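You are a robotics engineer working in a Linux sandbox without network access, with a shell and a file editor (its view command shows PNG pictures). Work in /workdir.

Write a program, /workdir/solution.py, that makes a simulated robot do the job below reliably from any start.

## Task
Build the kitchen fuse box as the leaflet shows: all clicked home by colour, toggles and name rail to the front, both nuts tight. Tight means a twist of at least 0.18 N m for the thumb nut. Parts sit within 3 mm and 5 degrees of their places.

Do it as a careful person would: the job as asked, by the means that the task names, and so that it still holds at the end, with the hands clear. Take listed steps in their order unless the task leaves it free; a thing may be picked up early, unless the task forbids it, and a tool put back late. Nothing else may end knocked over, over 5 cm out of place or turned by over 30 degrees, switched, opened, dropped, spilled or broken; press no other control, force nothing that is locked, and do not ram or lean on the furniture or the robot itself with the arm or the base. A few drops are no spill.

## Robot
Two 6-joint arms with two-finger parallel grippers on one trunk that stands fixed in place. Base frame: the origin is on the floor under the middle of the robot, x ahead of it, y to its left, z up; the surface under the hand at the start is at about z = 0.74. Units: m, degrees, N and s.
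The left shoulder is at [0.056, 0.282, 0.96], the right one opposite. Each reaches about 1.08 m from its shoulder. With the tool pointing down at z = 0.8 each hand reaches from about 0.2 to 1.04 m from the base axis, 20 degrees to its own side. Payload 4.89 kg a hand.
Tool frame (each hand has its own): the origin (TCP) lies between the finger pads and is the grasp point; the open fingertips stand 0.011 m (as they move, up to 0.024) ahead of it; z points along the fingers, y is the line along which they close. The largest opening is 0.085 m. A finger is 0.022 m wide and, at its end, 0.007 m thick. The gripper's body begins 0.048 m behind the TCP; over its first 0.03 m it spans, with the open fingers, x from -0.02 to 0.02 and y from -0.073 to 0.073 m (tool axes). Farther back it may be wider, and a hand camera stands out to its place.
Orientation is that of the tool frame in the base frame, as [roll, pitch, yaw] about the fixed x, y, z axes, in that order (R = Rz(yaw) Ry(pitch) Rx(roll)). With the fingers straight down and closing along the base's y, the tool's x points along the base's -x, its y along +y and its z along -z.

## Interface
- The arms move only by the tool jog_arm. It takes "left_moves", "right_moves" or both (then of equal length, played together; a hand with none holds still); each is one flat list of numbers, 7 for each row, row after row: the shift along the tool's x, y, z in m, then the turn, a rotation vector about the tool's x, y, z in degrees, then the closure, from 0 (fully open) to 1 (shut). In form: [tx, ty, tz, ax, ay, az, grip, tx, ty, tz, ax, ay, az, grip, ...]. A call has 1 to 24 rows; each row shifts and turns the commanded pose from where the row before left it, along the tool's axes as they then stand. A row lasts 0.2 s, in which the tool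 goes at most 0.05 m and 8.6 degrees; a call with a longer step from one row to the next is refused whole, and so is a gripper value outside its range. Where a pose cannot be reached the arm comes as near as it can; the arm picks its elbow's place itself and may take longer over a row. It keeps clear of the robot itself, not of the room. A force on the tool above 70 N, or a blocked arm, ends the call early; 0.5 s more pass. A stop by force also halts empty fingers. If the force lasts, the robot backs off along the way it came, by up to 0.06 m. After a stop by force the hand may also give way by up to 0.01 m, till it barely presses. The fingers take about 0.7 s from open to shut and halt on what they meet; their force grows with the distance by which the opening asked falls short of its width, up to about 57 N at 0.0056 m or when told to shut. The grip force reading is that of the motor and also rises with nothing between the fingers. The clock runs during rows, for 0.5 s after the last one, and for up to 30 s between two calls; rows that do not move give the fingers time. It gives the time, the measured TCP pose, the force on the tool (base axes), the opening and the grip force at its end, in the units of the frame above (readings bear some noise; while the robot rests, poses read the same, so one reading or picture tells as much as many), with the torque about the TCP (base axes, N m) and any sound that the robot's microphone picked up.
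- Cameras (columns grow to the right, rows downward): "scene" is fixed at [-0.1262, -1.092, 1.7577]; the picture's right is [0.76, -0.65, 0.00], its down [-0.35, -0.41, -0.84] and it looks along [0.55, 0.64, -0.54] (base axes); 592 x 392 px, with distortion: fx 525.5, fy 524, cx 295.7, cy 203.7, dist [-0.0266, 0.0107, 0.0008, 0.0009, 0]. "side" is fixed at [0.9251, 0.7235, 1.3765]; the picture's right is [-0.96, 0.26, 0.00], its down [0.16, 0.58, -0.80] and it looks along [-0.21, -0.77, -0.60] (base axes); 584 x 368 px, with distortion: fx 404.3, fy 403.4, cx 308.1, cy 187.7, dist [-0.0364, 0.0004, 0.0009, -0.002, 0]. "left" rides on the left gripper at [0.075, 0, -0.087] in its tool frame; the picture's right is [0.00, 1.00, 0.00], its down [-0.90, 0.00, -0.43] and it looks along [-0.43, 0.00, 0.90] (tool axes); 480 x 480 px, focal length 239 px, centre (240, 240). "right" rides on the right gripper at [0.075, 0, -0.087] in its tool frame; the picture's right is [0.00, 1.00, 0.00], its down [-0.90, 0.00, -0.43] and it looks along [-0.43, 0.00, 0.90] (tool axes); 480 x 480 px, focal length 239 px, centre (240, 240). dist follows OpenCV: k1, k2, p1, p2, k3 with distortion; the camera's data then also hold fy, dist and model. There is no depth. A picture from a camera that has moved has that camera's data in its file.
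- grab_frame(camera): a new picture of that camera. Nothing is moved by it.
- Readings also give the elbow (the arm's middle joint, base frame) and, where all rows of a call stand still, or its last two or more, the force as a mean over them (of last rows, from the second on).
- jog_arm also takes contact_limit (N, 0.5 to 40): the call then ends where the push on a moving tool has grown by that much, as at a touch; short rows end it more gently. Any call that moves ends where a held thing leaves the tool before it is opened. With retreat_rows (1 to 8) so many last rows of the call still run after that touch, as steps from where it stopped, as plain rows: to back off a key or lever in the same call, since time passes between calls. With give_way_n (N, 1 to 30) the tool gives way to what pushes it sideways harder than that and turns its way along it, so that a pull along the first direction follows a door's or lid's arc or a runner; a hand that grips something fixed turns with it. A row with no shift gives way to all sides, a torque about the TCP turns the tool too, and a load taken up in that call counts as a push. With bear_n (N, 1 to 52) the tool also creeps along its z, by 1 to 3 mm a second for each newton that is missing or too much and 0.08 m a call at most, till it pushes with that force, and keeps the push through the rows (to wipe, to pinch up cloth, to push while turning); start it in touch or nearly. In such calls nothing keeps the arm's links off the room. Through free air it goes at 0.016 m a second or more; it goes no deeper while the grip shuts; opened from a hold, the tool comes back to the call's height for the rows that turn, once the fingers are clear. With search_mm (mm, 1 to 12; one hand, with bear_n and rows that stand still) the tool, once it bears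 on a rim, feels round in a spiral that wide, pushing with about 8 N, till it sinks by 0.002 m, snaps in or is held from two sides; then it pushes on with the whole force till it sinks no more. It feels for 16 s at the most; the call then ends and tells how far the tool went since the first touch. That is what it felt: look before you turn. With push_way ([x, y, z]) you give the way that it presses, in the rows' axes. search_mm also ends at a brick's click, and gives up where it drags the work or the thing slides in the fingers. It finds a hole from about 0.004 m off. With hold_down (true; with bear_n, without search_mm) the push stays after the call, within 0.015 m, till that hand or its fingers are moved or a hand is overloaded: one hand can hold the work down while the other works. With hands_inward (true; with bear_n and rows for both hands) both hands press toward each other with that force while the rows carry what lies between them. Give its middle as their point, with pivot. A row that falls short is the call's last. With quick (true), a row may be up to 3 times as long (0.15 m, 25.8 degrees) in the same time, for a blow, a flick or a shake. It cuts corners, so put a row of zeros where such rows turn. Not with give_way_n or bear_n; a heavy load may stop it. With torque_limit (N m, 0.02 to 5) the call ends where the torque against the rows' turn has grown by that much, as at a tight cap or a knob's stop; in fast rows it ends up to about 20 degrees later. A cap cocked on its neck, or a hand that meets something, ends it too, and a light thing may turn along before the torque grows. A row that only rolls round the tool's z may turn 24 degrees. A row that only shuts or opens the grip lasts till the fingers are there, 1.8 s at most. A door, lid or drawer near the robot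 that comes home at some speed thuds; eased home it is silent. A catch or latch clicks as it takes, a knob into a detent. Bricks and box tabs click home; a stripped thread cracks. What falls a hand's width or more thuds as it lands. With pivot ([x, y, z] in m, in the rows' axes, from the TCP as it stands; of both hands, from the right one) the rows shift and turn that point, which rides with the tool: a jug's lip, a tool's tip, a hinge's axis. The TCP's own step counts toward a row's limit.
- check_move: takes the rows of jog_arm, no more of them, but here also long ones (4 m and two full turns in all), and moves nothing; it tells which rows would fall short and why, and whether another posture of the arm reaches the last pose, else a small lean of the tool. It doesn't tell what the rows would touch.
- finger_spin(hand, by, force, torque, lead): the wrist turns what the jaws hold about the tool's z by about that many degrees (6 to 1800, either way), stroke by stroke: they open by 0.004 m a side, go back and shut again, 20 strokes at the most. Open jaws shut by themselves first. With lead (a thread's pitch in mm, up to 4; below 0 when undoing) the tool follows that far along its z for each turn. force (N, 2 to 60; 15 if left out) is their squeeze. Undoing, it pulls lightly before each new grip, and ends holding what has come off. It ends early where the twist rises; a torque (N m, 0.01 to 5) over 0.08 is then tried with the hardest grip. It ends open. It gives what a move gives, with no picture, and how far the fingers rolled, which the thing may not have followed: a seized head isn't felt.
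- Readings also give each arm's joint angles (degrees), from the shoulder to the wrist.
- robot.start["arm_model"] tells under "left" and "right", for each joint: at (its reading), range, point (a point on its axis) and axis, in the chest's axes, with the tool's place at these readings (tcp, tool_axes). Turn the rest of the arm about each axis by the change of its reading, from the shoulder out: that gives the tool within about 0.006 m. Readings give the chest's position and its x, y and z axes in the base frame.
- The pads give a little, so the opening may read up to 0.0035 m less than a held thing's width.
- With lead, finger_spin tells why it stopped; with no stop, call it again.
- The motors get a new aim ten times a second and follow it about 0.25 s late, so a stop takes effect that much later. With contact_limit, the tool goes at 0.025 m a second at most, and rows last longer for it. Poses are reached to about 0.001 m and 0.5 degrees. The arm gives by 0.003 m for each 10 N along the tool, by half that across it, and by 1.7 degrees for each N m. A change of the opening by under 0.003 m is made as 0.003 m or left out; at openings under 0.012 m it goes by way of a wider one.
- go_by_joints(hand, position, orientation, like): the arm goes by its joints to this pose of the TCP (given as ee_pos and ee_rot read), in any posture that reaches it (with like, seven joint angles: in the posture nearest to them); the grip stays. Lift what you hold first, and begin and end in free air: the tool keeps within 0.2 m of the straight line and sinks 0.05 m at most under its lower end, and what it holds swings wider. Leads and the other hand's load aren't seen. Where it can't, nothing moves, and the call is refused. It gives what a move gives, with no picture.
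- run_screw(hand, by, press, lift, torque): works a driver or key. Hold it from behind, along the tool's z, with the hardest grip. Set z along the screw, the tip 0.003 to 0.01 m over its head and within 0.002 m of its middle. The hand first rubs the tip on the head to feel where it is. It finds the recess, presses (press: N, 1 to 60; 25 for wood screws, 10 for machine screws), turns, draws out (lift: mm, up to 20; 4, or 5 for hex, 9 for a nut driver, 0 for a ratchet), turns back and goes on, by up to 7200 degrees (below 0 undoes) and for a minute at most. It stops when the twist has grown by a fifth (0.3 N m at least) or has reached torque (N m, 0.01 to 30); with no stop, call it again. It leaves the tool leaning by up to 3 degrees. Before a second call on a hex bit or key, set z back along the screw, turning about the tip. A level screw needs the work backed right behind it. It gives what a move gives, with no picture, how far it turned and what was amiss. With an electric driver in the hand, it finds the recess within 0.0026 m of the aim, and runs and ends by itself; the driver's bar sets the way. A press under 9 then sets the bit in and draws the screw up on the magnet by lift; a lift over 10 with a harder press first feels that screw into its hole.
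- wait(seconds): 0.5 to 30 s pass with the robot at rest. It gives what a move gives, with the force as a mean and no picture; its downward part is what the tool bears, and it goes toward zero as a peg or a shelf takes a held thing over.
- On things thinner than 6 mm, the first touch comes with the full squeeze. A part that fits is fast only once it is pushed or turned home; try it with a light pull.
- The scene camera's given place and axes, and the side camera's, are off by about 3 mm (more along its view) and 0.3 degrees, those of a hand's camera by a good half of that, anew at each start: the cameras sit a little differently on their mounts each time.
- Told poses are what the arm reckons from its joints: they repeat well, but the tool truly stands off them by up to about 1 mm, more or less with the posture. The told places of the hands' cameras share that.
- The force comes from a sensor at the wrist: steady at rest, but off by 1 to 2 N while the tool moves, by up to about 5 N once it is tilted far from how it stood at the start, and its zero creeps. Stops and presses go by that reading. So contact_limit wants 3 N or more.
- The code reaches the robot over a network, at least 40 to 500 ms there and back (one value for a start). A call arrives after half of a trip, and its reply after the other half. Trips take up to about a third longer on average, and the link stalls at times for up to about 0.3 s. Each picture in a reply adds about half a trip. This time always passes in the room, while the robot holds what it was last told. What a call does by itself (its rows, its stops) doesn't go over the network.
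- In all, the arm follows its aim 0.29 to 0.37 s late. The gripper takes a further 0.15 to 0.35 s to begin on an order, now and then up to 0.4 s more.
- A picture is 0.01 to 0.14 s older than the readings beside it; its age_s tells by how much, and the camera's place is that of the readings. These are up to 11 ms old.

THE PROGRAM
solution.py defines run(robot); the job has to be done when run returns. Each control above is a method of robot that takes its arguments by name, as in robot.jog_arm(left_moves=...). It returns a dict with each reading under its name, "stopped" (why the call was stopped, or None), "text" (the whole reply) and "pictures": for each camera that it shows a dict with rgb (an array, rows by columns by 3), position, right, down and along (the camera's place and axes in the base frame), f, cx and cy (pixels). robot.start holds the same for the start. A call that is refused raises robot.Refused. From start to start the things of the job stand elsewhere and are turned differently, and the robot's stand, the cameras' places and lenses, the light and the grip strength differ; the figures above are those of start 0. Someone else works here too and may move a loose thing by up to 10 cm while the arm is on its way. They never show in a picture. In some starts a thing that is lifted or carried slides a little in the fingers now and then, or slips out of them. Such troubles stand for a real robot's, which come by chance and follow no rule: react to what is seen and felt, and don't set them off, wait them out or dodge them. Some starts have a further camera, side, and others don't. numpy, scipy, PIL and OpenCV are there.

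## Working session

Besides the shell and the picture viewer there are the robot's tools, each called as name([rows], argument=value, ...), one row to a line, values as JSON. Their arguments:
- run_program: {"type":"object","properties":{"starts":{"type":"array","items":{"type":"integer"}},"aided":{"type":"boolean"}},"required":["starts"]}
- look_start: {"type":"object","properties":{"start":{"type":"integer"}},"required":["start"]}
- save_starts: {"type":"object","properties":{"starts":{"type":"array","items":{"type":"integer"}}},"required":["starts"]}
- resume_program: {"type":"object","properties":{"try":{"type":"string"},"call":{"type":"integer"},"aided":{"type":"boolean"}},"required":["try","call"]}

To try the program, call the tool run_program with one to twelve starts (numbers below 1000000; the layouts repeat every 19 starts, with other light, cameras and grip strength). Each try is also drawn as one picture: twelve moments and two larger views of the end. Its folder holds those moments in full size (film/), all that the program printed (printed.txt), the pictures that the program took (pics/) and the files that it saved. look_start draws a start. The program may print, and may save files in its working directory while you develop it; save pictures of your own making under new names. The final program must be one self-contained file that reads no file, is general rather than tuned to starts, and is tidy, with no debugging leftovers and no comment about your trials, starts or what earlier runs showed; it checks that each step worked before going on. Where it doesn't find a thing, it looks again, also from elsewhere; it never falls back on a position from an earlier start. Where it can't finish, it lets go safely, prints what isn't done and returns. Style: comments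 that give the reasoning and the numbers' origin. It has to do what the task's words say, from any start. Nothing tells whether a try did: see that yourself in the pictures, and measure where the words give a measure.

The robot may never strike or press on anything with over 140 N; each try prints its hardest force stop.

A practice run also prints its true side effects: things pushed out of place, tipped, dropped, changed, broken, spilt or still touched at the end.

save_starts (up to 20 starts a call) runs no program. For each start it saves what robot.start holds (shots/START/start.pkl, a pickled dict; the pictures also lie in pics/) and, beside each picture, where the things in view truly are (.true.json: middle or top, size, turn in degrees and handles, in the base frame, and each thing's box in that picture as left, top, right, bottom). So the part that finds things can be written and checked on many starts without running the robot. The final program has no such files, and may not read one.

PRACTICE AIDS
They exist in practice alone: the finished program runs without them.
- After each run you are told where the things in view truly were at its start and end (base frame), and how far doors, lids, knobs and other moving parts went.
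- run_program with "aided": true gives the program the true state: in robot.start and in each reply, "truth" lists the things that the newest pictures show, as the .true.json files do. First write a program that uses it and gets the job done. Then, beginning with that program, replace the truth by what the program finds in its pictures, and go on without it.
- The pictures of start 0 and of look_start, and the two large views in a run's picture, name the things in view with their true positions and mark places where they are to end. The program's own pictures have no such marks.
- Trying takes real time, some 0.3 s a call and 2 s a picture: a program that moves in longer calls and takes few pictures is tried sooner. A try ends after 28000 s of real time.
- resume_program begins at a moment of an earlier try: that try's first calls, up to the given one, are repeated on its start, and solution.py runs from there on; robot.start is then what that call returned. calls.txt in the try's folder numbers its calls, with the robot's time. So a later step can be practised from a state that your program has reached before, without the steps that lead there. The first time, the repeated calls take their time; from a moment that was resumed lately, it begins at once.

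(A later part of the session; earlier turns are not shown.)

```bash
cd /workdir; cat src/g_world.py; cat dev/wrap.py dev/b.sh dev/lg.sh dev/ov.py dev/e6.py
```

```text
# ---------------------------------------------------------------------------------------------------- what lies where

# Till the box is found, the hands stay above everything; while a part is missing, above the tallest part.
TALLEST = 85
EVERYTHING = Shape([box((250, 1500), (-900, 900), (0, MAT + 210), "table")], spacing=500)
ANY_PART = Shape([box((-410, 410), (-390, 215), (TABLE, TALLEST), "table")], spacing=500)
BEHIND = Shape(LEAFLET, spacing=200)


class Part:
    def __init__(self, kind, frame, score):
        self.kind, self.frame, self.score = kind, frame, score
        self.pictures = []  # for a part that leans: those from which its pose was worked out


def separation(a, b):
    return b.kind.bulk.distance(apply(inverse(b.frame) @ a.frame, a.kind.bulk.edge_points)).min()


def clash(a, b):
    """Whether two parts would take up the same room."""
    def reaches_into(one, other):
        core = 0.6 * one.kind.bulk.edge_points + 0.4 * one.kind.centre
        return other.kind.bulk.distance(apply(inverse(other.frame) @ one.frame, core)).min() < -1

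    near = np.linalg.norm(apply(a.frame, a.kind.shape.middle) - apply(b.frame, b.kind.shape.middle)) < a.kind.shape.radius + b.kind.shape.radius
    return near and (reaches_into(a, b) or reaches_into(b, a))


def level(frame):
    """The level pose on the mat that has the same place and heading."""
    return pose((*frame[:2, 3], MAT), turn(np.degrees(np.arctan2(frame[1, 0], frame[0, 0])) * Z))


class World:
    """What the pictures have told so far: the workplace, the box as far as it is built, and the loose parts."""

    def __init__(self):
        self.site = None  # the pose of the furniture, which is that of the box when first seen
        self.box = Part(BASE, None, 0)
        self.parts = []
        self.needed = collections.Counter(kind for kind, _ in STEPS)
        self.leads = []  # the places that call for a closer look
        self.glimpses = []  # what has looked somewhat like a missing part

    def at_hand(self, kind):
        return [part for part in self.parts if part.kind is kind]

    def missing(self):
        return self.needed - collections.Counter(part.kind for part in self.parts)

    def note_lead(self, part):
        place = apply(part.frame, part.kind.centre)[:2]
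        if all(np.linalg.norm(place - lead) > 60 for lead in self.leads):
            self.leads.append(place)

    def lose(self, part):
        self.parts.remove(part)
        self.note_lead(part)

    def build_in(self, part, place):
        """From now on the part belongs to the box, and helps to tell where that is."""
        solids = self.box.kind.solids + [(apply(place, corners), colour) for corners, colour in part.kind.solids]
        self.box.kind = Kind("box", solids, None, BASE.centre, [])
        self.parts.remove(part)
        self.needed[part.kind] -= 1

    def scene(self, *without):
        return [(WORKPLACE, self.site)] + [(p.kind.shape, p.frame) for p in [self.box] + self.parts if p not in without]

    def obstacles(self, without=None, unknown=False):
        if self.site is None:
            return Obstacles([(EVERYTHING, np.eye(4))])
        fixed = [WORKPLACE, BEHIND] + [ANY_PART] * unknown
        return Obstacles([(shape, self.site) for shape in fixed] + [(p.kind.bulk, p.frame) for p in [self.box] + self.parts if p is not without])

    def find_box(self, picture):
        """Searches the whole picture for the box."""
        overhead, kind = Overhead(picture, (250, -550), (1250, 550), MAT), self.box.kind
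        score, share, frame = best_of(fit_lying([picture], kind, frame, [(WORKPLACE, frame if self.site is None else self.site)])
                                      for _, frame in overhead.matches(kind, 0, 3))
        log('find_box %.2f %.2f' % (score, share), frame[:3, 3])  #D
        if score > SEEN and share > 0.6:
            self.box.frame, self.box.score = level(frame), score

    def follow_box(self, picture):
        """Corrects the box's pose by a picture that shows a part of it. It is loose and may have been nudged."""
        kind, scene, start = self.box.kind, self.scene(self.box), level(self.box.frame)
        seen = fitted([picture], kind, start, scene, (2.5, 2.5, 0.7, 0.15, 0.15, 1), 5)
        if seen.score < 0.5:
            wider = fit([picture], kind.shape, start, scene, (8, 8, 0.5, 0.1, 0.1, 4), 16)
            other = fitted([picture], kind, wider, scene, (3, 3, 0.7, 0.15, 0.15, 2), 5)
            seen = other if other.score > seen.score + 0.12 else seen
        log('   box %.2f %.2f' % seen[:2], (inverse(self.site) @ seen.frame)[:3, 3], turn_of(inverse(self.site) @ seen.frame))  #D
        if seen.score < 0.25:
            self.box.score = 0
            raise Changed("the box is not where it was")
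        self.box.frame = seen.frame

    def review(self, picture, chosen=None):
        """Corrects the pose of the chosen part, and checks that the others in the picture are where they were."""
        for part in sorted(self.parts, key=lambda part: part is chosen):
            scene = self.scene(part)
            score, share = agreement(picture, part.kind, part.frame, scene)
            if part is chosen or (share > 0.7 and score < 0.35):
                seen = fit_leaning([picture] + part.pictures, part.kind, part.frame, scene) if part.pictures else fit_lying([picture], part.kind, part.frame, scene, 7)
                score = agreement(picture, part.kind, seen.frame, scene)[0]
                log('   review', part.kind.name, '%.2f %.2f' % (score, share), (seen.frame - part.frame)[:3, 3], turn_of(seen.frame @ inverse(part.frame)))  #D
                if score < 0.36:
                    self.lose(part)
                else:
                    part.frame, part.score = seen.frame, max(score, SEEN if part is chosen else part.score)

    def guesses(self, overheads, kind, stances, count):
        """That many different poses of a kind of part whose templates match, the best first."""
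        matches = [match for overhead in overheads for stance in stances for match in overhead.matches(kind, stance, self.needed[kind] + 2)]
        scene, frames = self.scene(), []
        for match, frame in sorted(matches, key=lambda match: -match[0])[:12 * count]:
            if match > 0.55 and len(frames) < count:
                frame = rested(overheads[0].picture, kind, frame, scene)
                alike = any(np.less(apart(frame @ pose(kind.centre), other @ twin @ pose(kind.centre)), (10, 20)).all()
                            for other in frames for twin in kind.twins)
                if not alike and frame[2, 3] > MAT + TABLE - 15 and not any(clash(Part(kind, frame, 0), other) for other in self.parts):
                    frames.append(frame)
        return frames

    def accept(self, pictures, found, known=()):
        """Takes the best explanations first; each new one has to hold with the others in the scene."""
        for part in sorted([*known, *found], key=lambda part: -part.score - 0.05 * (part in known)):
            if part.score >= SEEN and self.missing()[part.kind] and not any(clash(part, other) for other in [self.box] + self.parts):
                if part in known or min(judged(pictures, part.kind, part.frame, self.scene())[:2]) > 0.42:
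                    self.parts.append(part)
                    if part not in known: log('   found', part.kind.name, '%.2f' % part.score, apply(inverse(self.site) @ part.frame, part.kind.shape.middle), 'up', part.frame[2, :3])  #D
        if not self.missing():
            self.leads, self.glimpses = [], []

    def search(self, picture, contested=(), usual=False):
        """Looks for missing parts that lie flat, and for a better pose for those contested parts that are in doubt.

        usual: only as they are laid out for work, which is upright or, for some, on the side.
        """
        doubtful = [part for part in contested if part in self.parts and part.score < SURE and not part.pictures]
        self.parts = [part for part in self.parts if part not in doubtful]
        scene, corners, found = self.scene(), apply(self.site, [(-450, -430, 0), (450, 300, 0)]), []
        overhead = Overhead(picture, corners.min(0), corners.max(0), MAT)
        for kind in self.missing():
            stances = range({SWITCH: 3, NEUTRAL_BAR: 2, EARTH_BAR: 2}.get(kind, 1) if usual else len(kind.rests))
            for frame in self.guesses([overhead], kind, stances, 5):
                score, share, frame = fit_lying([picture], kind, frame, scene)
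                # One picture cannot tell a part on top of another from that other one.
                grounded = apply(frame, kind.bulk.corners)[:, 2].min() < MAT + (15 if kind is BUSBAR else 3)
                found.append(Part(kind, frame, score * min(1, 0.3 + share) * (share > 0.5 and grounded)))
        self.accept([picture], found, doubtful)
        for part in found:
            if part in self.parts and not steady(part.kind, part.frame, self.scene(part)):
                self.lose(part)
        self.glimpses += [part for part in found if part.score > 0.2 and part not in self.parts]

    def likely_places(self, kind):
        """Where something like a kind of part has been glimpsed that is nothing else, the most alike first."""
        places = []
        for part in sorted(self.glimpses, key=lambda part: -part.score):
            place = apply(part.frame, kind.centre)[:2]
            if part.kind is kind and all(np.linalg.norm(place - other) > 100 for other in places) and not any(clash(part, other) for other in self.parts):
                places.append(place)
        return places

    def search_closely(self, pictures, place):
        """Looks for the missing parts round a place, however they may have fallen, in pictures from several sides.

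        The many ways of leaning are tried only where no flat pose explains the pictures well.
        """
        overheads, found = [Overhead(pictures[0], place - 170, place + 170, MAT + floor) for floor in (0, 28, 75)], []
        for leaning in (False, True):
            self.parts = [part for part in self.parts if part not in found or part.score > SURE]
            scene = self.scene()
            for kind in self.missing():
                stances = range(len(kind.rests), len(kind.stances)) if leaning else range(len(kind.rests))
                for frame in self.guesses(overheads[:3 - leaning], kind, stances, 16 if leaning else 8):
                    score, share, frame = fit_leaning(pictures, kind, frame, scene)
                    supported = apart(frame, rested(pictures[0], kind, frame, scene))[0] < 7
                    found.append(Part(kind, frame, score * supported))
                    if apart(frame, levelled(kind, frame))[1] > 1 or not steady(kind, frame, scene):
                        found[-1].pictures = pictures
            self.accept(pictures, [part for part in found if part not in self.parts])


# ---- dev logging
import time as _time, traceback as _tb
np.set_printoptions(precision=2, suppress=True, linewidth=200)
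_LIMIT = 950
_S = dict(t=0, calls=0, truth=None, pics=2, out=None)
def log(*a):
    if a[0] == 'TROUBLE': _S['tr'] = _S.get('tr', 0) + 1
    if _S['out'] is None: _S['out'] = open('log.txt', 'w')
    print('%6.1f c%d' % (_S['t'], _S['calls']), *[round(float(x), 2) if isinstance(x, (float, np.floating)) else x for x in a], file=_S['out'], flush=True)
_NAMES = {'cover': 'fuse box cover', 'yellow breaker': 'hob breaker', 'blue breaker': 'appliance breaker', 'grey breaker': 'socket breaker', 'red breaker': 'light breaker', 'busbar': 'comb busbar'}
def note(job, picture):
    import pickle
    arm = job.arm; w = job.world
    st = dict(side=arm.side, mount=arm.mount, opening=arm.opening, site=w.site, box=w.box.frame, done=job.done, built=_S.get('built'), leaning=[bool(p.pictures) for p in w.parts], load=arm.load and arm.load.kind.name, hold=arm.hold,
              parts=[(p.kind.name, p.frame) for p in w.parts], truth=_S['truth'], t=_S['t'], pic=_S['pics'], tool=picture.tool)
    with open('notes.pkl', 'ab') as f: pickle.dump(st, f)
    msg = ''
    if arm.load is not None and _S['truth']:
        k = arm.load.kind; mid = apply(arm.load.frame, k.shape.middle)
        c = [t for t in _S['truth'] if t['name'] == _NAMES.get(k.name, k.name)]
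        if c:
            t = min(c, key=lambda t: np.linalg.norm(np.array(t['centre']) * 1000 - mid))
            msg = ('true-est', arm.tool[:3, :3].T @ (np.array(t['centre']) * 1000 - mid), 'tilt', t['tilt'])
    log('  pic', _S['pics'], arm.side, *msg)
class _Spy:
    def __init__(s, r): s.r = r; s.start = r.start; s.Refused = r.Refused
    def __getattr__(s, n):
        def f(**k):
            if _S['t'] > _LIMIT or _S.get('tr', 0) > 14: raise SystemError('dev limit')
            r = getattr(s.r, n)(**k); _S['calls'] += 1
            if 't' in r: _S['t'] = r['t']
            if n == 'finger_spin': log('  SPIN', k, r['text'][-420:].replace(chr(10), ' | '))
            if n == 'grab_frame': _S['truth'] = r.get('truth'); _S['pics'] += 1
            if r.get('stopped') and 'changed by as much' not in r['stopped']: log('  STOP', r['stopped'])
            if 'heard' in r.get('text', '') and 'snap' not in r['text']: log('  HEARD', [l for l in r['text'].splitlines() if 'heard' in l])
            return r
        return f
_run = run
def run(robot):
    try: _run(_Spy(robot))
    except Exception: log(_tb.format_exc()); print(_tb.format_exc()[-100:])
    log('END cpu', _time.process_time())
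#!/bin/bash
# b.sh extra-files... : all of src + extras -> solution.py
cd /workdir; cat src/*.py "$@" > solution.py
#!/bin/bash
# lg.sh run [from-t] [to-t] [grep -v pattern]
sed '/Traceback/,$d' /workdir/runs/$1/log.txt | awk -v a=${2:-0} -v b=${3:-9999} '$1>=a && $1<=b' | grep -Ev "${4:-XXXX}" | sed -E 's/ +/ /g; s/\[ /[/g; s/ \]/]/g; s/^ //; s/\.[0-9] c[0-9]+//; s/-0\.([] ])/0\1/g; s/([0-9])\.([] ])/\1\2/g; s/(\.[0-9])[0-9]([] ][^a-z0-9]|\])/\1\2/g; s/stopped in row//; s/; the commanded pose is now the measured one//' | cut -c1-170
# ov.py run pic[,pic..] kind : overlay of the believed pose on the pictures (note taken BEFORE the fit of that picture; 'n' uses next note)
from p1 import *
ALL={k.name:k for k in KIND.values()}
def notes(run):
    out=[]; f=open(f'/workdir/runs/{run}/notes.pkl','rb')
    while True:
        try: out.append(pickle.load(f))
        except EOFError: return out
def pics(run):
    N=notes(run); S=shots(run); S=[s for s in S if not os.path.basename(s['file']).startswith('000')]
    return {n['pic']:(n,S[n['pic']-3]) for n in N[2:]}
def world_of(n):
    w=World(); w.site=n['site']; w.box.frame=n['box']
    for k,pl in (STEPS[:n['done']] if n.get('built') is None else [STEPS[i] for i in n['built']]):
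        p=Part(k,None,1); w.parts.append(p); w.build_in(p,pose(pl))
    w.parts=[Part(ALL[k],f,1) for k,f in n['parts']]; return w
def zoom(pic,items,centre,half=70,z=4,raw=None):
    u=np.clip(np.round(pic.project(np.array([centre]))[0]).astype(int),half,480-half); o=u-half
    im=np.clip(255*(pic.rgb/255.).clip(0,2)**0.7,0,255).astype(np.uint8)[o[1]:o[1]+2*half,o[0]:o[0]+2*half]; im=cv2.resize(im,None,fx=z,fy=z,interpolation=cv2.INTER_CUBIC)
    for shape,frame,scene,col in items:
        ch,_=outline(pic,shape,frame,scene)
        for q in pic.project(apply(frame,shape.edge_points[ch])): cv2.circle(im,tuple(np.round((q-o+0.5)*z-0.5).astype(int).tolist()),1,col,-1)
    return im
def true_of(n,kind,near):
    c=[np.array(t['centre'])*1000 for t in n['truth'] or [] if KIND.get(t['name']) is kind]
    return min(c,key=lambda c:np.linalg.norm(c-near)) if c else None
if __name__=='__main__':
    ims=[]
    for spec in sys.argv[1:]:
        run,k,name=spec.split(':'); n,s=pics(run)[int(k)]; w=world_of(n); pic=Picture(s,n['mount'],n['opening'])
        cand=[p for p in w.parts if p.kind.name.startswith(name)]; part=min(cand,key=lambda p:np.linalg.norm(p.frame[:3,3]-pic.tool[:3,3])); scene=w.scene(part)
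        mid=apply(part.frame,part.kind.shape.middle); t=true_of(n,part.kind,mid)
        if n['load']: res=fit_held(pic,part.kind,part.frame,scene)
        else: res=fit_lying(pic,part.kind,part.frame,scene,7)
        tight=judged(pic,part.kind,fit(pic,part.kind.shape,part.frame,scene,(8,8,.7,.4,.4,8),7),scene)
        print(spec,'prior',t-mid,'res %.2f'%res[0],t-apply(res[2],part.kind.shape.middle),'tight %.2f'%tight[0],t-apply(tight[2],part.kind.shape.middle),np.array(data.LAST['judged'].last))
        ims.append(zoom(pic,[(part.kind.shape,tight[2],scene,(255,0,255))],mid))
    sheet(ims,3)

# ---- experiment: chosen steps with drops put in
_RCD = [[646,-197],[685,-136],[605,-250],[705,-250],[661,-361],[844,134],[521,-296],[780,-95],[596,-113],[747,-269],[602,-145],[506,-33],[755,-150],[755,-200],[879,-266],[736,-318],[513,19],[664,-177],[818,-250]]
# per layout: (step index, [(carry number in that step, share of the way)])
_PLAN = {0: [(10,[]),(11,[]),(12,[])], 2: [(10,[]),(12,[]),(11,[])], 9: [(10,[]),(12,[]),(11,[])], 5: [(10,[(0,.45)]),(11,[(0,.5)]),(12,[(0,.8)])],
         6: [(1,[]),(0,[(0,.5)]),(2,[(1,.6)])], 18: [(0,[]),(1,[]),(2,[])], 7: [(0,[]),(1,[]),(2,[(0,.5)])],
         3: [(2,[(0,.6)]),(3,[(0,.3)]),(4,[(0,.9)]),(5,[(0,.2)])], 12: [(3,[(0,.12)]),(4,[(0,.5)]),(5,[(0,.95)]),(6,[(0,.7)])],
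         13: [(2,[(0,.95)]),(3,[(0,.85)]),(4,[(0,.15)]),(5,[(0,.7)])], 1: [(9,[(0,.5)]),(10,[(0,.85)]),(11,[(0,.95)])], 16: [(0,[(1,.92)]),(1,[(1,.5)]),(2,[(1,.9)])]}
_D = dict(drops=[], n=0)
_follow, _travel, _seat = Arm.follow, Arm.travel, Job.seat
def _travel2(self, *a, **k):
    _D['share'] = None
    if self.load is not None:
        _D['share'] = dict(_D['drops']).get(_D['n']); _D['n'] += 1
    try: return _travel(self, *a, **k)
    finally: _D['share'] = None
def _follow2(self, path, **o):
    if _D.get('share') is None: return _follow(self, path, **o)
    n = max(2, int(len(path) * _D['share'])); _D['share'] = None
    steps = [inverse(a) @ b for a, b in zip([self.tool] + path, path)][:n + 3]
    rows = [[*s[:3, 3], *turn_of(s), 1 if i < n - 2 else max(0, 1 - (self.width + 12) / OPEN)] for i, s in enumerate(steps)]
    log('DROP', self.load.kind.name, apply(inverse(_D['job'].world.site) @ path[min(n, len(path) - 1)] @ self.hold, self.load.kind.centre))
    self.send(rows + [[0, 0, 0, 0, 0, 0, rows[-1][6]]] * 2 + [[0, 0, 0, 0, 0, 0, 1]])
def _seat2(self, move, place):
    if move.part.kind is BUSBAR and _D['n'] > 0:
        self.set_aside(self.world.site[:3, :3] @ BUSBAR.rests[1][:3, :3]); return
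    return _seat(self, move, place)
Arm.follow, Arm.travel, Job.seat = _follow2, _travel2, _seat2
def _build(self):
    _D['job'] = self
    c = [np.array(t['centre'][:2]) * 1000 for t in self.robot.start['truth'] if t['name'] == 'earth leakage switch']
    L = int(np.linalg.norm(np.array(_RCD) - c[0], axis=1).argmin()) if c else 0
    log('LAYOUT', L)
    for self.arm in self.arms:
        self.picture(self.robot.start["pictures"][self.arm.side])
        if self.arm is self.arms[0]: self.park()
    for i, drops in _PLAN.get(L, _PLAN[0]):
        kind, place = STEPS[i]; log('STEP', kind.name); _D.update(drops=drops, n=0 if i != 9 else 0); _S['built'] = _S.get('built', [])
        self.fit_in(kind, pose(place)); self.done += 1; _S['built'] = _S['built'] + [i] * (i != 9)
Job.build = _build
_LIMIT = 500
```

```bash
cd /workdir; dev/lg.sh 011_start92 0 999 'pic |box |held |press|carry|shut|regrip|stroke|tighten|contact' | head -90
```

```text
0 LAYOUT 16
3 STEP neutral bar
10 found grey breaker 0.8 [260.51 80.68 36.0] up [0 0 1]
10 found neutral bar 0.7 [93.67 130.47 7] up [0 1 0]
10 found earth bar 0.7 [-42.13 161.97 7.0] up [0 1 0]
10 found grey breaker 0.7 [375.6 -49.69 36.0] up [0 0 1]
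10 found red breaker 0.7 [322.5 -49.68 36.0] up [0 0 1]
10 found blue breaker 0.7 [270.5 -49.64 36.0] up [0 0 1]
10 found blue breaker 0.7 [190.56 80.83 36.0] up [0 0 1]
10 found yellow breaker 0.7 [330.63 80.54 35.9] up [0 0 1]
19 found thumb nut 0.7 [-190.7 -99.62 7.0] up [0 0 1]
19 found thumb nut 0.5 [-190.3 -39.35 7.0] up [0 0 1]
25 found cover 0.9 [-275.86 90.51 36.6] up [0 0 1]
25 found busbar 0.7 [-314.7 -78.64 23.2] up [0 0 1]
25 found thumb nut 0.5 [-189.3 -39.65 7] up [0 0 1]
30 found thumb nut 0.8 [-189.0 -39.18 7.0] up [0 0 1]
35 found earth leakage switch 0.8 [-68.3 -140.57 17.6] up [1 0 0]
46 inspect [-67.4 -134.6] 4
46 review thumb nut 0.54 1.0 [0.7 -1.58 0] [0 -0.02 0]
46 found earth leakage switch 0.8 [-68.4 -140.85 17.7] up [1 0 0]
46 plan neutral bar right put (0, 0) cost 107 tests 93/35412 room 5.0 5.0 zone 1 lean 0 0 w 70.0 85.0 80 tip [0 -2 9]
58 review neutral bar 0.72 1.0 [0.0 -0.67 0.0] [-0.01 0.0 -0.1]
77 put [-0.4 -0.0 -0.5] [0.2 -0.1 0.4]
79 plan neutral bar right put (0, 0) cost 99 tests 2/163 room 1.6 2.0 zone 1 lean 40 50 w 70.0 85.0 80 tip [0 1.65 10.3]
82 review neutral bar 0.55 1.0 [-0.2 1.0 -0.0] [-0.05 0.0 -0.2]
91 DROP neutral bar [0 -225 21.8]
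99 TROUBLE the neutral bar has left the fingers
110 inspect [-0.1 -224.4] 4
110 found neutral bar 0.6 [-8.1 -232.2 -3.2] up [-0.02 0.98 0.2]
110 plan neutral bar right put (0, 0) cost 84 tests 19/2641 room 3.1 2.0 zone 1 lean 27 50 w 70.0 85.0 80 tip [0 1.65 10.3]
116 review earth leakage switch 0.32 0.7 [-0.0 -0.0 -0.1] [0.0 -0.0 -0.0]
116 review neutral bar 0.81 1.0 [-0.23 0.4 -1.2] [1.72 0.7 -0.2]
116 found earth leakage switch 0.7 [-67.3 -141.3 17.5] up [1 0 0]
116 TROUBLE things round the neutral bar are not as they were seen
133 inspect [-66.4 -135.3] 4
133 found earth leakage switch 0.8 [-68.3 -140.96 17.8] up [1 0 0]
133 plan neutral bar right put (0, 0) cost 84 tests 30/3356 room 2.6 2.0 zone 1 lean 25 50 w 70.0 85.0 80 tip [0 1.65 10.3]
145 review earth leakage switch 0.33 0.7 [-0.0 -0.0 -0.0] [-0.0 -0.0 -0.0]
145 review neutral bar 0.82 1.0 [-0.0 -0.05 0.5] [-0.19 0.2 0.0]
145 found earth leakage switch 0.7 [-67.1 -141.49 17.5] up [1 0 0]
145 TROUBLE things round the neutral bar are not as they were seen
162 inspect [-66.3 -135.5] 4
162 found earth leakage switch 0.8 [-68.3 -140.79 17.7] up [1 0 0]
162 plan neutral bar right put (0, 0) cost 83 tests 30/3356 room 3.1 2.0 zone 1 lean 26 50 w 70.0 85.0 80 tip [0 1.65 10.3]
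174 review earth leakage switch 0.30 0.7 [-0.0 -0.1 -0.1] [0.06 0.0 -0.1]
174 review neutral bar 0.71 1.0 [0.08 0.0 -0.0] [0.5 -0.45 0.2]
174 found earth leakage switch 0.7 [-67.2 -141.89 17.4] up [1 0 0]
174 TROUBLE things round the neutral bar are not as they were seen
191 inspect [-66.4 -135.9] 4
191 found earth leakage switch 0.8 [-68.3 -140.9 17.7] up [1 0 0]
191 plan neutral bar right put (0, 0) cost 83 tests 41/3356 room 3.0 2.0 zone 1 lean 25 50 w 70.0 85.0 80 tip [0 1.65 10.3]
203 review earth leakage switch 0.36 0.7 [-0.0 -0.1 -0.1] [0.03 0 -0.0]
203 review neutral bar 0.73 1.0 [-0.16 0.21 0.2] [1.32 1.2 -0.1]
203 found earth leakage switch 0.7 [-67.3 -141.38 17.5] up [1 0 0]
203 TROUBLE things round the neutral bar are not as they were seen
219 inspect [-66.4 -135.4] 4
219 found earth leakage switch 0.8 [-68.3 -140.96 17.5] up [1 0 0]
219 plan neutral bar right put (0, 0) cost 75 tests 81/3902 room 2.3 5.6 zone 1 lean 54 20 w 70.0 79 80 tip [0 4.39 9.3]
232 review neutral bar 0.69 1.0 [0.7 -1.99 2.4] [-15.9 -3.9 -0.4]
232 TROUBLE things round the neutral bar are not as they were seen
232 plan neutral bar right put (0, 0) cost 100 tests 5/307 room 1.5 3.5 zone 1 lean 60 30 w 70.0 79 80 tip [0 4.61 8.9]
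234 review grey breaker 0.63 0.8 [2.9 -5.69 0.0] [0 -0.05 0.3]
234 review blue breaker 0.63 0.9 [1.6 -4.98 0.0] [0 -0.1 0.5]
234 review blue breaker 0.58 0.7 [2.4 -4.52 0] [-0.0 -0.0 -0.0]
234 review neutral bar 0.68 1.0 [-0.04 0.2 -0.1] [0 0 0.1]
251 put [0.45 0 0.5] [0 1 2.3]
253 plan neutral bar right seat (0, 0) cost 28 tests 15/2874 room 6.0 3.1 zone 0 lean 0 0 w 14.0 30 24 tip [0 0 9]
258 review neutral bar 0.56 1.0 [0.35 0.5 0.0] [0 -0.01 0.0]
290 STEP earth bar
290 plan earth bar right put (0, 0) cost 113 tests 6/223 room 1.6 2.0 zone 1 lean 40 50 w 70.0 85.0 80 tip [0 1.65 10.3]
295 review earth bar 0.77 1.0 [-0.6 -1.49 0] [-0.02 0.01 0.0]
314 put [-0.99 0.19 1.3] [-1.2 3.7 2.3]
317 plan earth bar right seat (0, 0) cost 22 tests 91/3464 room 6.0 4.6 zone 0 lean 0 0 w 14.0 30 24 tip [0 0 10.5]
322 review earth leakage switch 0.15 0.9 [0 -0.0 -0.0] [0 0 0]
322 review earth bar 0.62 1.0 [0.01 0.18 0.0] [0 0 -0.1]
322 found earth leakage switch 0.6 [-65.9 -137.84 17.7] up [1 0 0]
332 DROP earth bar [0 -230 19.9]
338 TROUBLE the earth bar has left the fingers
349 inspect [19.6 -209.5] 4
349 found earth bar 0.6 [0.9 -226.98 0.5] up [0 0 1]
349 plan earth bar right seat (0, 0) cost 21 tests 58/3728 room 6.0 4.6 zone 0 lean 0 0 w 14.0 30 24 tip [0 0 10.5]
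354 review thumb nut 0.44 1.0 [-1.9 -2.5 -0.0] [0 0.02 0]
354 review earth bar 0.66 1.0 [-0.48 0.5 -0.0] [0.01 0.0 -0.0]
391 STEP earth leakage switch
391 plan earth leakage switch right put (0, 0) cost 71 tests 3/12426 room 6.0 6.0 zone 0 lean 40 50 w 45.0 61 55 tip [-0.4 0 54.6]
397 review earth leakage switch 0.80 1.0 [0.1 -0.2 -0.1] [0.0 -0.0 -0.3]
414 put [0.37 0.43 0.9] [-0.5 2.4 -0.2]
417 plan earth leakage switch right seat (0, 0) cost 13 tests 2/2392 room 6.0 6.0 zone 0 lean 0 0 w 45.0 61 55 tip [0 0 46.5]
420 review earth leakage switch 0.73 1.0 [-0.0 -0.4 0.0] [-0.02 0.0 -0.3]
428 DROP earth leakage switch [-49.1 -97.4 81.4]
```

```bash
cd /workdir; dev/lg.sh 011_start92 428 999 'pic |box |held |press|carry|shut|regrip|stroke|tighten|contact' | head -30; echo ======; dev/lg.sh 011_start89 25 999 'pic |box |held |press|carry|shut|regrip|stroke|tighten|contact' | head -70
```

```text
428 DROP earth leakage switch [-49.1 -97.4 81.4]
434 TROUBLE the earth leakage switch has left the fingers
445 inspect [-48.4 -96.7] 4
445 review thumb nut 0.45 1.0 [1.87 2.98 0.0] [0.0 -0.03 0]
487 review blue breaker 0.71 1.0 [-1.11 4.9 -0.1] [-0.02 0.1 -0.8]
493 review grey breaker 0.80 1.0 [-2.86 5.57 0.0] [0.06 0.1 -0.2]
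493 review blue breaker 0.73 1.0 [-2.51 4.34 0.0] [0.07 0.09 0.0]
493 found earth leakage switch 0.4 [188.27 248.11 25.8] up [0 -0.7 -0.6]
493 plan earth leakage switch right put (0, 0) cost 108 tests 518/305361 room 2.2 6.0 zone 4 lean 40 0 w 44.0 60 54 tip [0 -30.5 22]
======
30 found thumb nut 0.7 [-189.6 -99.11 7] up [0 0 1]
30 found busbar 0.6 [-313.6 -78.1 23.2] up [0 0 1]
30 found thumb nut 0.6 [-173.6 -39.14 7] up [0 0 1]
30 plan earth leakage switch left seat (0, 0) cost 41 tests 2/1286 room 6.0 6.0 zone 0 lean 10 10 w 45.0 61 55 tip [-2.96 0 48.7]
35 review earth leakage switch 0.61 1.0 [-0.1 -0.69 0.0] [0.0 -0.0 -0.0]
45 DROP earth leakage switch [-50 -98 80.5]
54 TROUBLE the earth leakage switch has left the fingers
65 inspect [-50.5 -97.3] 4
65 review thumb nut 0.78 1.0 [-1.82 0.32 0.0] [0.0 -0.01 0]
65 review thumb nut 0.84 1.0 [-1.93 0.23 0.0] [0.0 -0.01 0]
101 review thumb nut 0.62 1.0 [1.7 -0.21 0] [-0.02 0 0]
101 review thumb nut 0.71 1.0 [1.8 -0.32 0] [-0.02 0 0]
110 found earth leakage switch 0.4 [317.0 -164.77 23.2] up [0 0.2 -0.9]
110 plan earth leakage switch left put (0, 0) cost 99 tests 16/1038697 room 6.0 6.0 zone 1 lean 38 40 w 35.0 51 45 tip [0 9.92 22.2]
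118 review blue breaker 0.55 0.9 [0.2 -0.81 0.2] [0.0 -0.02 0.2]
118 review earth leakage switch 0.16 1.0 [-10.94 17.59 0.0] [-0.03 0.03 177.0]
118 TROUBLE things round the earth leakage switch are not as they were seen
130 inspect [318.2 -164.7] 4
130 review blue breaker 0.76 0.8 [-0.58 1.0 -0.3] [-0.02 0.0 -0.3]
162 found earth leakage switch 0.4 [317.3 -164.58 23.2] up [0 0.2 -0.9]
162 plan earth leakage switch left put (0, 0) cost 99 tests 16/1037397 room 6.0 6.0 zone 1 lean 38 40 w 35.0 51 45 tip [0 9.92 22.2]
169 review blue breaker 0.56 0.9 [0.5 -1.24 0.3] [-0.0 -0.05 0.3]
169 review earth leakage switch 0.21 1.0 [-6.97 31.6 -0.0] [-23.61 0.3 -4.5]
169 TROUBLE things round the earth leakage switch are not as they were seen
181 inspect [318.5 -164.5] 4
181 review blue breaker 0.77 0.8 [-0.87 1.4 -0.3] [0 0.0 -0.4]
214 found earth leakage switch 0.4 [317.5 -164.46 23.2] up [0 0.2 -0.9]
214 plan earth leakage switch left put (0, 0) cost 99 tests 16/1038043 room 6.0 6.0 zone 1 lean 38 40 w 35.0 51 45 tip [0 9.92 22.2]
221 review blue breaker 0.57 0.9 [0.6 -1.46 0.2] [0.02 0.01 0.4]
221 review earth leakage switch 0.17 1.0 [-6.3 27.7 -0.0] [-0.01 0.02 176.3]
221 TROUBLE things round the earth leakage switch are not as they were seen
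234 inspect [318.7 -164.4] 4
234 review blue breaker 0.76 0.8 [-0.77 1.2 -0.2] [-0.03 0.0 -0.3]
267 found earth leakage switch 0.4 [317.3 -164.61 23.2] up [0 0.2 -0.9]
267 plan earth leakage switch left put (0, 0) cost 99 tests 16/1037390 room 6.0 6.0 zone 1 lean 38 40 w 35.0 51 45 tip [0 9.92 22.2]
274 review blue breaker 0.56 0.9 [0.8 -1.14 0.3] [0.0 -0.05 0.3]
274 review earth leakage switch 0.16 1.0 [-11.19 23.48 0] [-0.01 0.03 174.8]
274 TROUBLE things round the earth leakage switch are not as they were seen
287 inspect [318.5 -164.5] 4
287 review blue breaker 0.77 0.8 [-0.99 1.1 -0.3] [-0.02 0.0 -0.3]
321 found earth leakage switch 0.4 [317.3 -165.26 23.2] up [0 0.2 -0.9]
321 plan earth leakage switch left put (0, 0) cost 99 tests 16/1037805 room 6.0 6.0 zone 1 lean 38 40 w 35.0 51 45 tip [0 9.92 22.2]
328 review blue breaker 0.57 0.9 [1.0 -1.2 0.2] [0.0 -0.04 0.2]
328 review earth leakage switch 0.26 1.0 [-7.8 -12.45 0.0] [-23.5 -1.13 2.2]
328 TROUBLE things round the earth leakage switch are not as they were seen
340 inspect [318.6 -165.2] 4
340 review blue breaker 0.77 0.8 [-0.9 1.2 -0.2] [-0.02 0.0 -0.1]
373 found earth leakage switch 0.4 [317.3 -164.47 23.2] up [0 0.2 -0.9]
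373 plan earth leakage switch left put (0, 0) cost 99 tests 16/1037646 room 6.0 6.0 zone 1 lean 38 40 w 35.0 51 45 tip [0 9.92 22.2]
381 review blue breaker 0.56 0.9 [0.9 -1.28 0.3] [0.0 -0.02 0.1]
381 review earth leakage switch 0.13 1.0 [-6.87 21.81 0] [0 0.03 175.6]
381 TROUBLE things round the earth leakage switch are not as they were seen
393 inspect [318.5 -164.4] 4
393 review blue breaker 0.78 0.8 [-0.9 1.3 -0.3] [0.0 -0.0 -0.3]
461 found earth leakage switch 0.5 [-40.4 -330.5 30.3] up [0 -1 0]
461 plan earth leakage switch right put (0, 0) cost 55 tests 2/137903 room 6.0 6.0 zone 1 lean 50 40 w 35.0 51 45 tip [0 3.18 28.7]
466 review earth leakage switch 0.65 1.0 [-1.31 0.88 0.1] [-0.0 -0.0 -0.5]
483 put [0.31 0.12 0.1] [-0.6 -2.6 -1.4]
486 plan earth leakage switch right seat (0, 0) cost 21 tests 2/1588 room 6.0 6.0 zone 0 lean 0 0 w 45.0 61 55 tip [0 0 46.5]
490 review earth leakage switch 0.74 1.0 [0.8 -0.11 0.0] [0.01 0.0 -0.2]
```

```bash
cd /workdir; dev/lg.sh 011_start77 25 999 'pic |box |held |press|carry|shut|regrip|stroke|tighten|contact' | head -70
```

```text
30 found busbar 0.7 [-314.6 -80.02 23.1] up [0 0 1]
30 found thumb nut 0.7 [-189.4 -100.85 7.0] up [0 0 1]
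30 found thumb nut 0.6 [-198.5 -21.64 7.0] up [0 0 1]
30 plan busbar left seat (0, 0) cost 23 tests 6/246 room 6.0 6.0 zone 0 lean 0 0 w 7.0 23 17 tip [0 -9.5 15]
35 review thumb nut 0.34 1.0 [0.16 1.0 -0.0] [0.0 -0.02 0]
35 review busbar 0.81 0.9 [0.78 0.41 0.0] [0.01 0 -0.0]
35 TROUBLE things round the busbar are not as they were seen
48 inspect [-189.4 -100.8] 4
48 found thumb nut 0.7 [-189.3 -99.96 7.5] up [0 0 1]
48 plan busbar left seat (0, 0) cost 23 tests 6/246 room 6.0 6.0 zone 0 lean 0 0 w 7.0 23 17 tip [0 -9.5 15]
55 review thumb nut 0.64 1.0 [1 -0.06 0.0] [0 0 0]
55 review thumb nut 0.27 1.0 [-0.06 0.2 -0.5] [0 0.01 0]
55 review busbar 0.82 0.9 [0.16 0.5 -0.0] [0 0 0.0]
55 TROUBLE things round the busbar are not as they were seen
68 inspect [-189.3 -99.9] 4
68 found thumb nut 0.7 [-189.3 -99.92 7.4] up [0 0 1]
68 plan busbar left seat (0, 0) cost 23 tests 6/246 room 6.0 6.0 zone 0 lean 0 0 w 7.0 23 17 tip [0 -9.5 15]
75 review thumb nut 0.38 1.0 [-0.72 0.9 -0.4] [0.02 0.02 0]
75 review busbar 0.83 0.9 [-0.03 0.27 0.0] [0.01 0 0.0]
82 DROP busbar [-174 -150 31]
88 TROUBLE the busbar has left the fingers
100 inspect [-148.7 -149.5] 4
100 found busbar 0.6 [-219.8 -156.1 -4.1] up [0.02 0.43 0.9]
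100 plan busbar left seat (0, 0) cost 59 tests 48/396 room 2.6 6.0 zone 0 lean 25 0 w 7.0 16 17 tip [0 -9.5 18]
112 review thumb nut 0.84 1.0 [2.3 -0.4 0.0] [-0.0 -0.02 0]
112 review busbar 0.70 0.9 [0.0 -0.79 1.0] [0.55 0.8 -0.2]
127 put [-0.0 -0.2 -0.2] [-0.8 0.4 1.9]
129 STEP cover
129 plan cover left seat (0, 0) cost 20 tests 4/436 room 6.0 6.0 zone 0 lean 0 0 w 16.0 32 26 tip [0 -44 64]
133 review thumb nut 0.77 1.0 [-2.0 -0.7 -0.0] [-0.02 0.05 0]
133 review cover 0.78 0.9 [-0.4 -0.69 0.3] [0.16 0.13 0.1]
140 DROP cover [0 -2 160.5]
146 TROUBLE the cover has left the fingers
160 inspect [-0.4 -0.3] 4
160 review thumb nut 0.06 1.0 [-1.6 -11.2 -0.0] [-0.0 -0.01 0]
160 review thumb nut 0.43 1.0 [-0.5 0.5 -0.0] [0.0 -0.03 0]
203 inspect [-198.4 -20.6] 4
203 found thumb nut 0.4 [-198.3 -21.3 8.3] up [0 -0.02 1]
203 found thumb nut 0.5 [-197.4 -20.88 9.4] up [0.6 -0.1 -0.7]
241 review thumb nut 0.02 1.0 [0.7 -0.88 0.4] [9.65 10.11 0.5]
254 inspect [-197.4 -20.8] 4
254 found thumb nut 0.4 [-198.4 -20.81 7.7] up [0.02 0 1]
254 found thumb nut 0.4 [-198.4 -20.89 7.8] up [0.0 -0.0 -1]
292 review grey breaker 0.81 1.0 [0.8 -1.48 0.1] [-0.02 0.06 0.2]
292 review yellow breaker 0.76 1.0 [1.0 -1.8 0.3] [0.05 0.03 0.3]
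292 review blue breaker 0.83 1.0 [0.8 -0.83 0.1] [0.03 0.05 0.2]
299 found earth bar 0.7 [-158.81 193.62 6.9] up [0 1 0]
311 found cover 0.5 [-163.0 -292.61 67.3] up [0 1 0]
311 plan busbar left put (0, 0) cost 58 tests 48/14019 room 2.3 2.9 zone 0 lean 23 23 w 7.0 16 12 tip [0.0 -9.5 16.7]
330 review thumb nut 0.00 1.0 [0.1 -0.0 -0.2] [0.2 -0.38 2.9]
330 review busbar 0.71 0.9 [-1.25 0.2 -0.0] [63.77 0.0 -168.1]
330 TROUBLE things round the busbar are not as they were seen
343 inspect [-198.4 -20.8] 4
343 found thumb nut 0.5 [-198.6 -20.98 7.2] up [0 0 1]
343 found thumb nut 0.5 [-198.6 -20.98 7.2] up [0 0 1]
343 plan busbar left put (0, 0) cost 52 tests 56/16421 room 6.0 2.9 zone 0 lean 23 23 w 7.0 23 12 tip [-0.0 -9.5 16.7]
365 review busbar 0.40 0.9 [-1.09 1.5 -5.1] [32.41 0.1 -176.8]
365 found busbar 0.6 [-2.7 -223.6 -3.7] up [0 0.35 0.9]
365 TROUBLE things round the busbar are not as they were seen
365 plan busbar left put (0, 0) cost 55 tests 25/14019 room 2.3 2.9 zone 0 lean 23 23 w 7.0 16 12 tip [0.0 -9.5 16.7]
379 review thumb nut 0.00 1.0 [0.42 0.4 -0.2] [0.02 0.02 0]
379 review busbar 0.65 0.9 [-0.7 -2.15 0] [63.7 -0.0 -168.0]
379 TROUBLE things round the busbar are not as they were seen
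392 inspect [-198.6 -20.9] 4
392 found thumb nut 0.6 [-198.1 -21.12 8.3] up [0.0 -0.01 1]
392 found thumb nut 0.6 [-198.1 -21.12 8.3] up [0.0 -0.01 1]
392 plan busbar left put (0, 0) cost 52 tests 56/16421 room 6.0 2.9 zone 0 lean 23 23 w 7.0 23 12 tip [-0.0 -9.5 16.7]
416 review earth bar 0.08 0.7 [9.32 1.3 -0.0] [0.0 -0.0 -171.9]
416 review thumb nut 0.00 0.7 [0.04 0.1 0.0] [0.3 -0.15 2.7]
416 review busbar 0.32 0.9 [-3.17 0.6 -5.0] [-0.02 20.7 -0.1]
```

```bash
cd /workdir; dev/lg.sh 011_start94 25 999 'pic |box |held |press|carry|shut|regrip|stroke|tighten|contact' | head -64
```

```text
28 review neutral bar 0.66 1.0 [1.26 0.09 0.0] [0 -0.06 0.2]
47 put [-0.13 0.2 -0.8] [0.4 0.5 2.4]
49 plan neutral bar left seat (0, 0) cost 187 tests 128/157 room 4.2 2.5 zone 0 lean 60 30 w 14.0 30 24 tip [12.08 0 13.9]
61 review neutral bar 0.73 1.0 [-3.14 1.8 -0.0] [0.0 -0.0 -0.7]
98 STEP earth bar
98 plan cover left put (0, 0) cost 34 tests 10/23903 room 6.0 6.0 zone 0 lean 0 0 w 16.0 32 26 tip [0 -44 64]
112 review busbar 0.76 0.9 [-2.05 0.6 -0.0] [0.04 0 -0.3]
112 review thumb nut 0.69 1.0 [-2.15 0.9 -0.0] [0 0 0]
112 review cover 0.75 0.9 [-1.73 0.45 0.5] [0.0 -0.0 -0.3]
132 put [-0.26 0.29 6.9] [0 0 -1.8]
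134 plan earth bar left put (20, 0) cost 203 tests 35/127 room 3.1 3.1 zone 2 lean 50 50 w 22.0 38 32 tip [-17.85 4.53 11]
140 review earth bar 0.64 1.0 [-0.61 1.1 -0.0] [0.02 0.0 -0.7]
163 put [-0.6 -0.89 0.8] [-0.6 -1.7 2]
166 plan earth bar left put (0, 0) cost 108 tests 8/162 room 2.1 4.5 zone 1 lean 30 60 w 70.0 85.0 80 tip [0 0.65 14]
171 review cover 0.13 0.7 [13.1 -33.34 10.9] [0.1 -0.19 179.5]
171 review thumb nut 0.00 1.0 [0.2 0.02 0.0] [0 -0.01 0]
171 review earth bar 0.55 1.0 [6.04 7.59 0.3] [-0.0 -0.0 -2.0]
171 TROUBLE things round the earth bar are not as they were seen
186 inspect [-150.2 -225.2] 4
186 review earth bar 0.06 1.0 [0.9 -0.7 -0.3] [0.04 0.0 -2.4]
186 found cover 0.7 [-158.4 -221.9 33.8] up [0.02 0.04 1]
186 found thumb nut 0.4 [-191.8 -100.64 7.1] up [0 0 1]
186 found thumb nut 0.7 [-191.8 -100.97 7.9] up [-0.01 0.02 1]
217 inspect [-191.6 -102.0] 4
217 review busbar 0.64 1.0 [1.29 2.07 0.1] [0.03 0 -0.3]
217 review thumb nut 0.15 1.0 [0.2 -0.0 -0.8] [-1.14 0.35 6.1]
242 inspect [-6.5 -219.9] 4
242 found earth bar 0.5 [-6.6 -217.4 -3.6] up [0 1 0]
242 found earth bar 0.5 [-6.6 -217.4 -3.6] up [0 -1 0]
242 found thumb nut 0.5 [-189.7 -100.85 13.1] up [0 -1 0]
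242 plan cover left put (0, 0) cost 21 tests 8/32407 room 6.0 6.0 zone 0 lean 3 0 w 16.0 32 26 tip [0 -44 64]
264 review thumb nut 0.77 1.0 [3.2 -0.9 -0.0] [0 0.01 0]
264 review thumb nut 0.44 0.7 [-2.23 1 0.0] [-0.01 0.01 1.5]
264 review cover 0.56 0.9 [-0.0 -0.12 0.1] [-0.0 -0.08 0.0]
278 put [0.6 -0.47 9.6] [-0.6 0.1 -1.5]
281 plan earth bar left put (0, 0) cost 113 tests 7/162 room 2.2 4.5 zone 1 lean 30 60 w 70.0 85.0 80 tip [0 -0.65 14]
288 review cover 0.18 0.7 [14.5 -38.1 10.6] [-0.0 -0.01 0.8]
288 review thumb nut 0.00 0.9 [-0.0 -0.02 0.0] [0 0 0]
288 review earth bar 0.54 1.0 [-0.9 -1.7 0.2] [-0.02 0.0 -0.6]
288 TROUBLE things round the earth bar are not as they were seen
303 inspect [-149.5 -224.3] 4
303 review thumb nut 0.78 1.0 [-3.17 1.45 0] [-0.0 -0.01 0]
303 review earth bar 0.01 1.0 [9.7 -17.9 -0.3] [0.0 -0.0 -179.8]
303 found cover 0.7 [-150.5 -221.56 35.1] up [0.05 0.02 1]
303 found thumb nut 0.5 [-191.7 -100.41 7.0] up [0 0 1]
303 found thumb nut 0.8 [-191.7 -100.42 7.0] up [0 0 1]
334 inspect [-190.6 -102.9] 4
334 review thumb nut 0.32 1.0 [1.3 -7.2 -0.0] [0 0.02 0]
360 inspect [-5.4 -218.8] 4
360 found earth bar 0.6 [-6.4 -217.3 -6.0] up [0 -0.0 -1]
360 found earth bar 0.6 [-6.4 -217.3 -6.0] up [0 -0.0 -1]
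360 found thumb nut 0.5 [-189.3 -101.02 13.1] up [0.8 -0.5 0]
360 plan cover left put (0, 0) cost 25 tests 2/33059 room 6.0 6.0 zone 0 lean 3 0 w 16.0 32 26 tip [0 -44 64]
384 review thumb nut 0.77 1.0 [3.6 -1.53 0.0] [0.01 0.01 0]
384 review thumb nut 0.41 0.8 [-2.65 0.36 0.0] [0 0 0.8]
384 review cover 0.66 0.9 [0.0 -0.1 0.2] [-0.0 -0.19 0.0]
400 put [0.48 0.34 8.1] [-0.4 0.1 -1.3]
403 plan earth bar left put (0, 0) cost 164 tests 605/96511 room 3.3 3.4 zone 0 lean 30 60 w 14.0 30 24 tip [-22.04 0 5.1]
409 review earth bar 0.09 0.2 [-0.17 0.4 -0.2] [-4.7 -2.94 0.4]
409 TROUBLE things round the earth bar are not as they were seen
421 inspect [-6.4 -217.3] 4
421 review cover 0.55 0.9 [1.1 -2.45 10.7] [0.0 -0.05 0.6]
421 found earth bar 0.4 [-2.9 -216.8 -3.6] up [0 1 0]
421 found earth bar 0.4 [-2.9 -216.8 -3.6] up [0 1 0]
```

```bash
cd /workdir; dev/lg.sh 011_start79 25 999 'pic |box |held |press|carry|shut|regrip|stroke|tighten|contact' | head -64
```

```text
30 review earth leakage switch 0.66 1.0 [-0.53 0.16 0.0] [0.02 0 -0.2]
37 DROP earth leakage switch [-30 -150 50]
43 TROUBLE the earth leakage switch has left the fingers
55 inspect [-29.9 -149.4] 4
85 found thumb nut 0.8 [-190.4 -99.41 7.0] up [0 0 1]
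130 review thumb nut 0.32 1.0 [0.24 0.4 -0.0] [0.0 -0.01 0]
130 found thumb nut 0.5 [106.18 297.34 2.4] up [1 0 0]
141 inspect [-186.2 -23.4] 4
167 found thumb nut 0.6 [-186.8 -23.42 7.0] up [0 0 1]
179 inspect [38.4 -166.8] 4
179 found earth leakage switch 0.8 [39.4 -159.75 32.6] up [0 0.18 0.9]
179 plan earth leakage switch right seat (0, 0) cost 17 tests 2/2392 room 6.0 6.0 zone 0 lean 10 0 w 45.0 61 55 tip [0 0 46.5]
190 review earth leakage switch 0.72 1.0 [0.02 0.05 0.1] [-0.0 -0.0 -0.0]
223 STEP yellow breaker
223 plan yellow breaker right seat (0, 0) cost 24 tests 29/842 room 5.5 3.0 zone 0 lean 0 0 w 45.0 61 55 tip [4 0 51]
227 review grey breaker 0.76 0.9 [0.01 1.5 -0.0] [0 0.02 0.3]
227 review blue breaker 0.72 0.8 [0 1.4 -0.1] [0.01 0.01 0.0]
227 review red breaker 0.78 1.0 [-0.02 1.6 -0.1] [0.06 0.04 0.1]
227 review yellow breaker 0.77 1.0 [-0.34 1.69 0.1] [0.0 -0.0 -0.1]
236 DROP yellow breaker [200 -63.33 50.4]
241 TROUBLE the yellow breaker has left the fingers
253 inspect [169.9 -105.8] 4
253 review blue breaker 0.34 1.0 [0.3 -4.45 0.1] [-0.0 -0.0 -0.1]
253 found yellow breaker 0.7 [247.0 -16.21 36.5] up [-0.39 0 0.9]
292 inspect [267.8 -50.2] 4
359 review grey breaker 0.75 1.0 [-0.0 -1.63 0.1] [0.02 0.0 -0.1]
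359 review red breaker 0.75 1.0 [-0.0 -1.46 0.1] [-0.05 0.0 -0.0]
364 review thumb nut 0.31 1.0 [0.2 -0.0 -0.0] [0.0 -0.02 0]
364 found thumb nut 0.5 [105.8 296.9 2.4] up [1 0 0]
376 inspect [-186.8 -23.4] 4
405 found thumb nut 0.7 [-186.4 -23.37 7.0] up [0 0 1]
418 inspect [269.7 -61.3] 4
451 inspect [214.8 -147.2] 4
451 plan yellow breaker right seat (0, 0) cost 30 tests 68/842 room 6.0 6.0 zone 0 lean 23 0 w 45.0 61 55 tip [8 0 46.5]
480 review yellow breaker 0.67 1.0 [-0.08 0.09 0.1] [-0.0 -0.1 -0.0]
484 touch 26.0 [0.1 1.8 1.2]
486 touch 25.9 [-1.2 2.2 2.1]
486 TROUBLE something is in the way of the fingers
```

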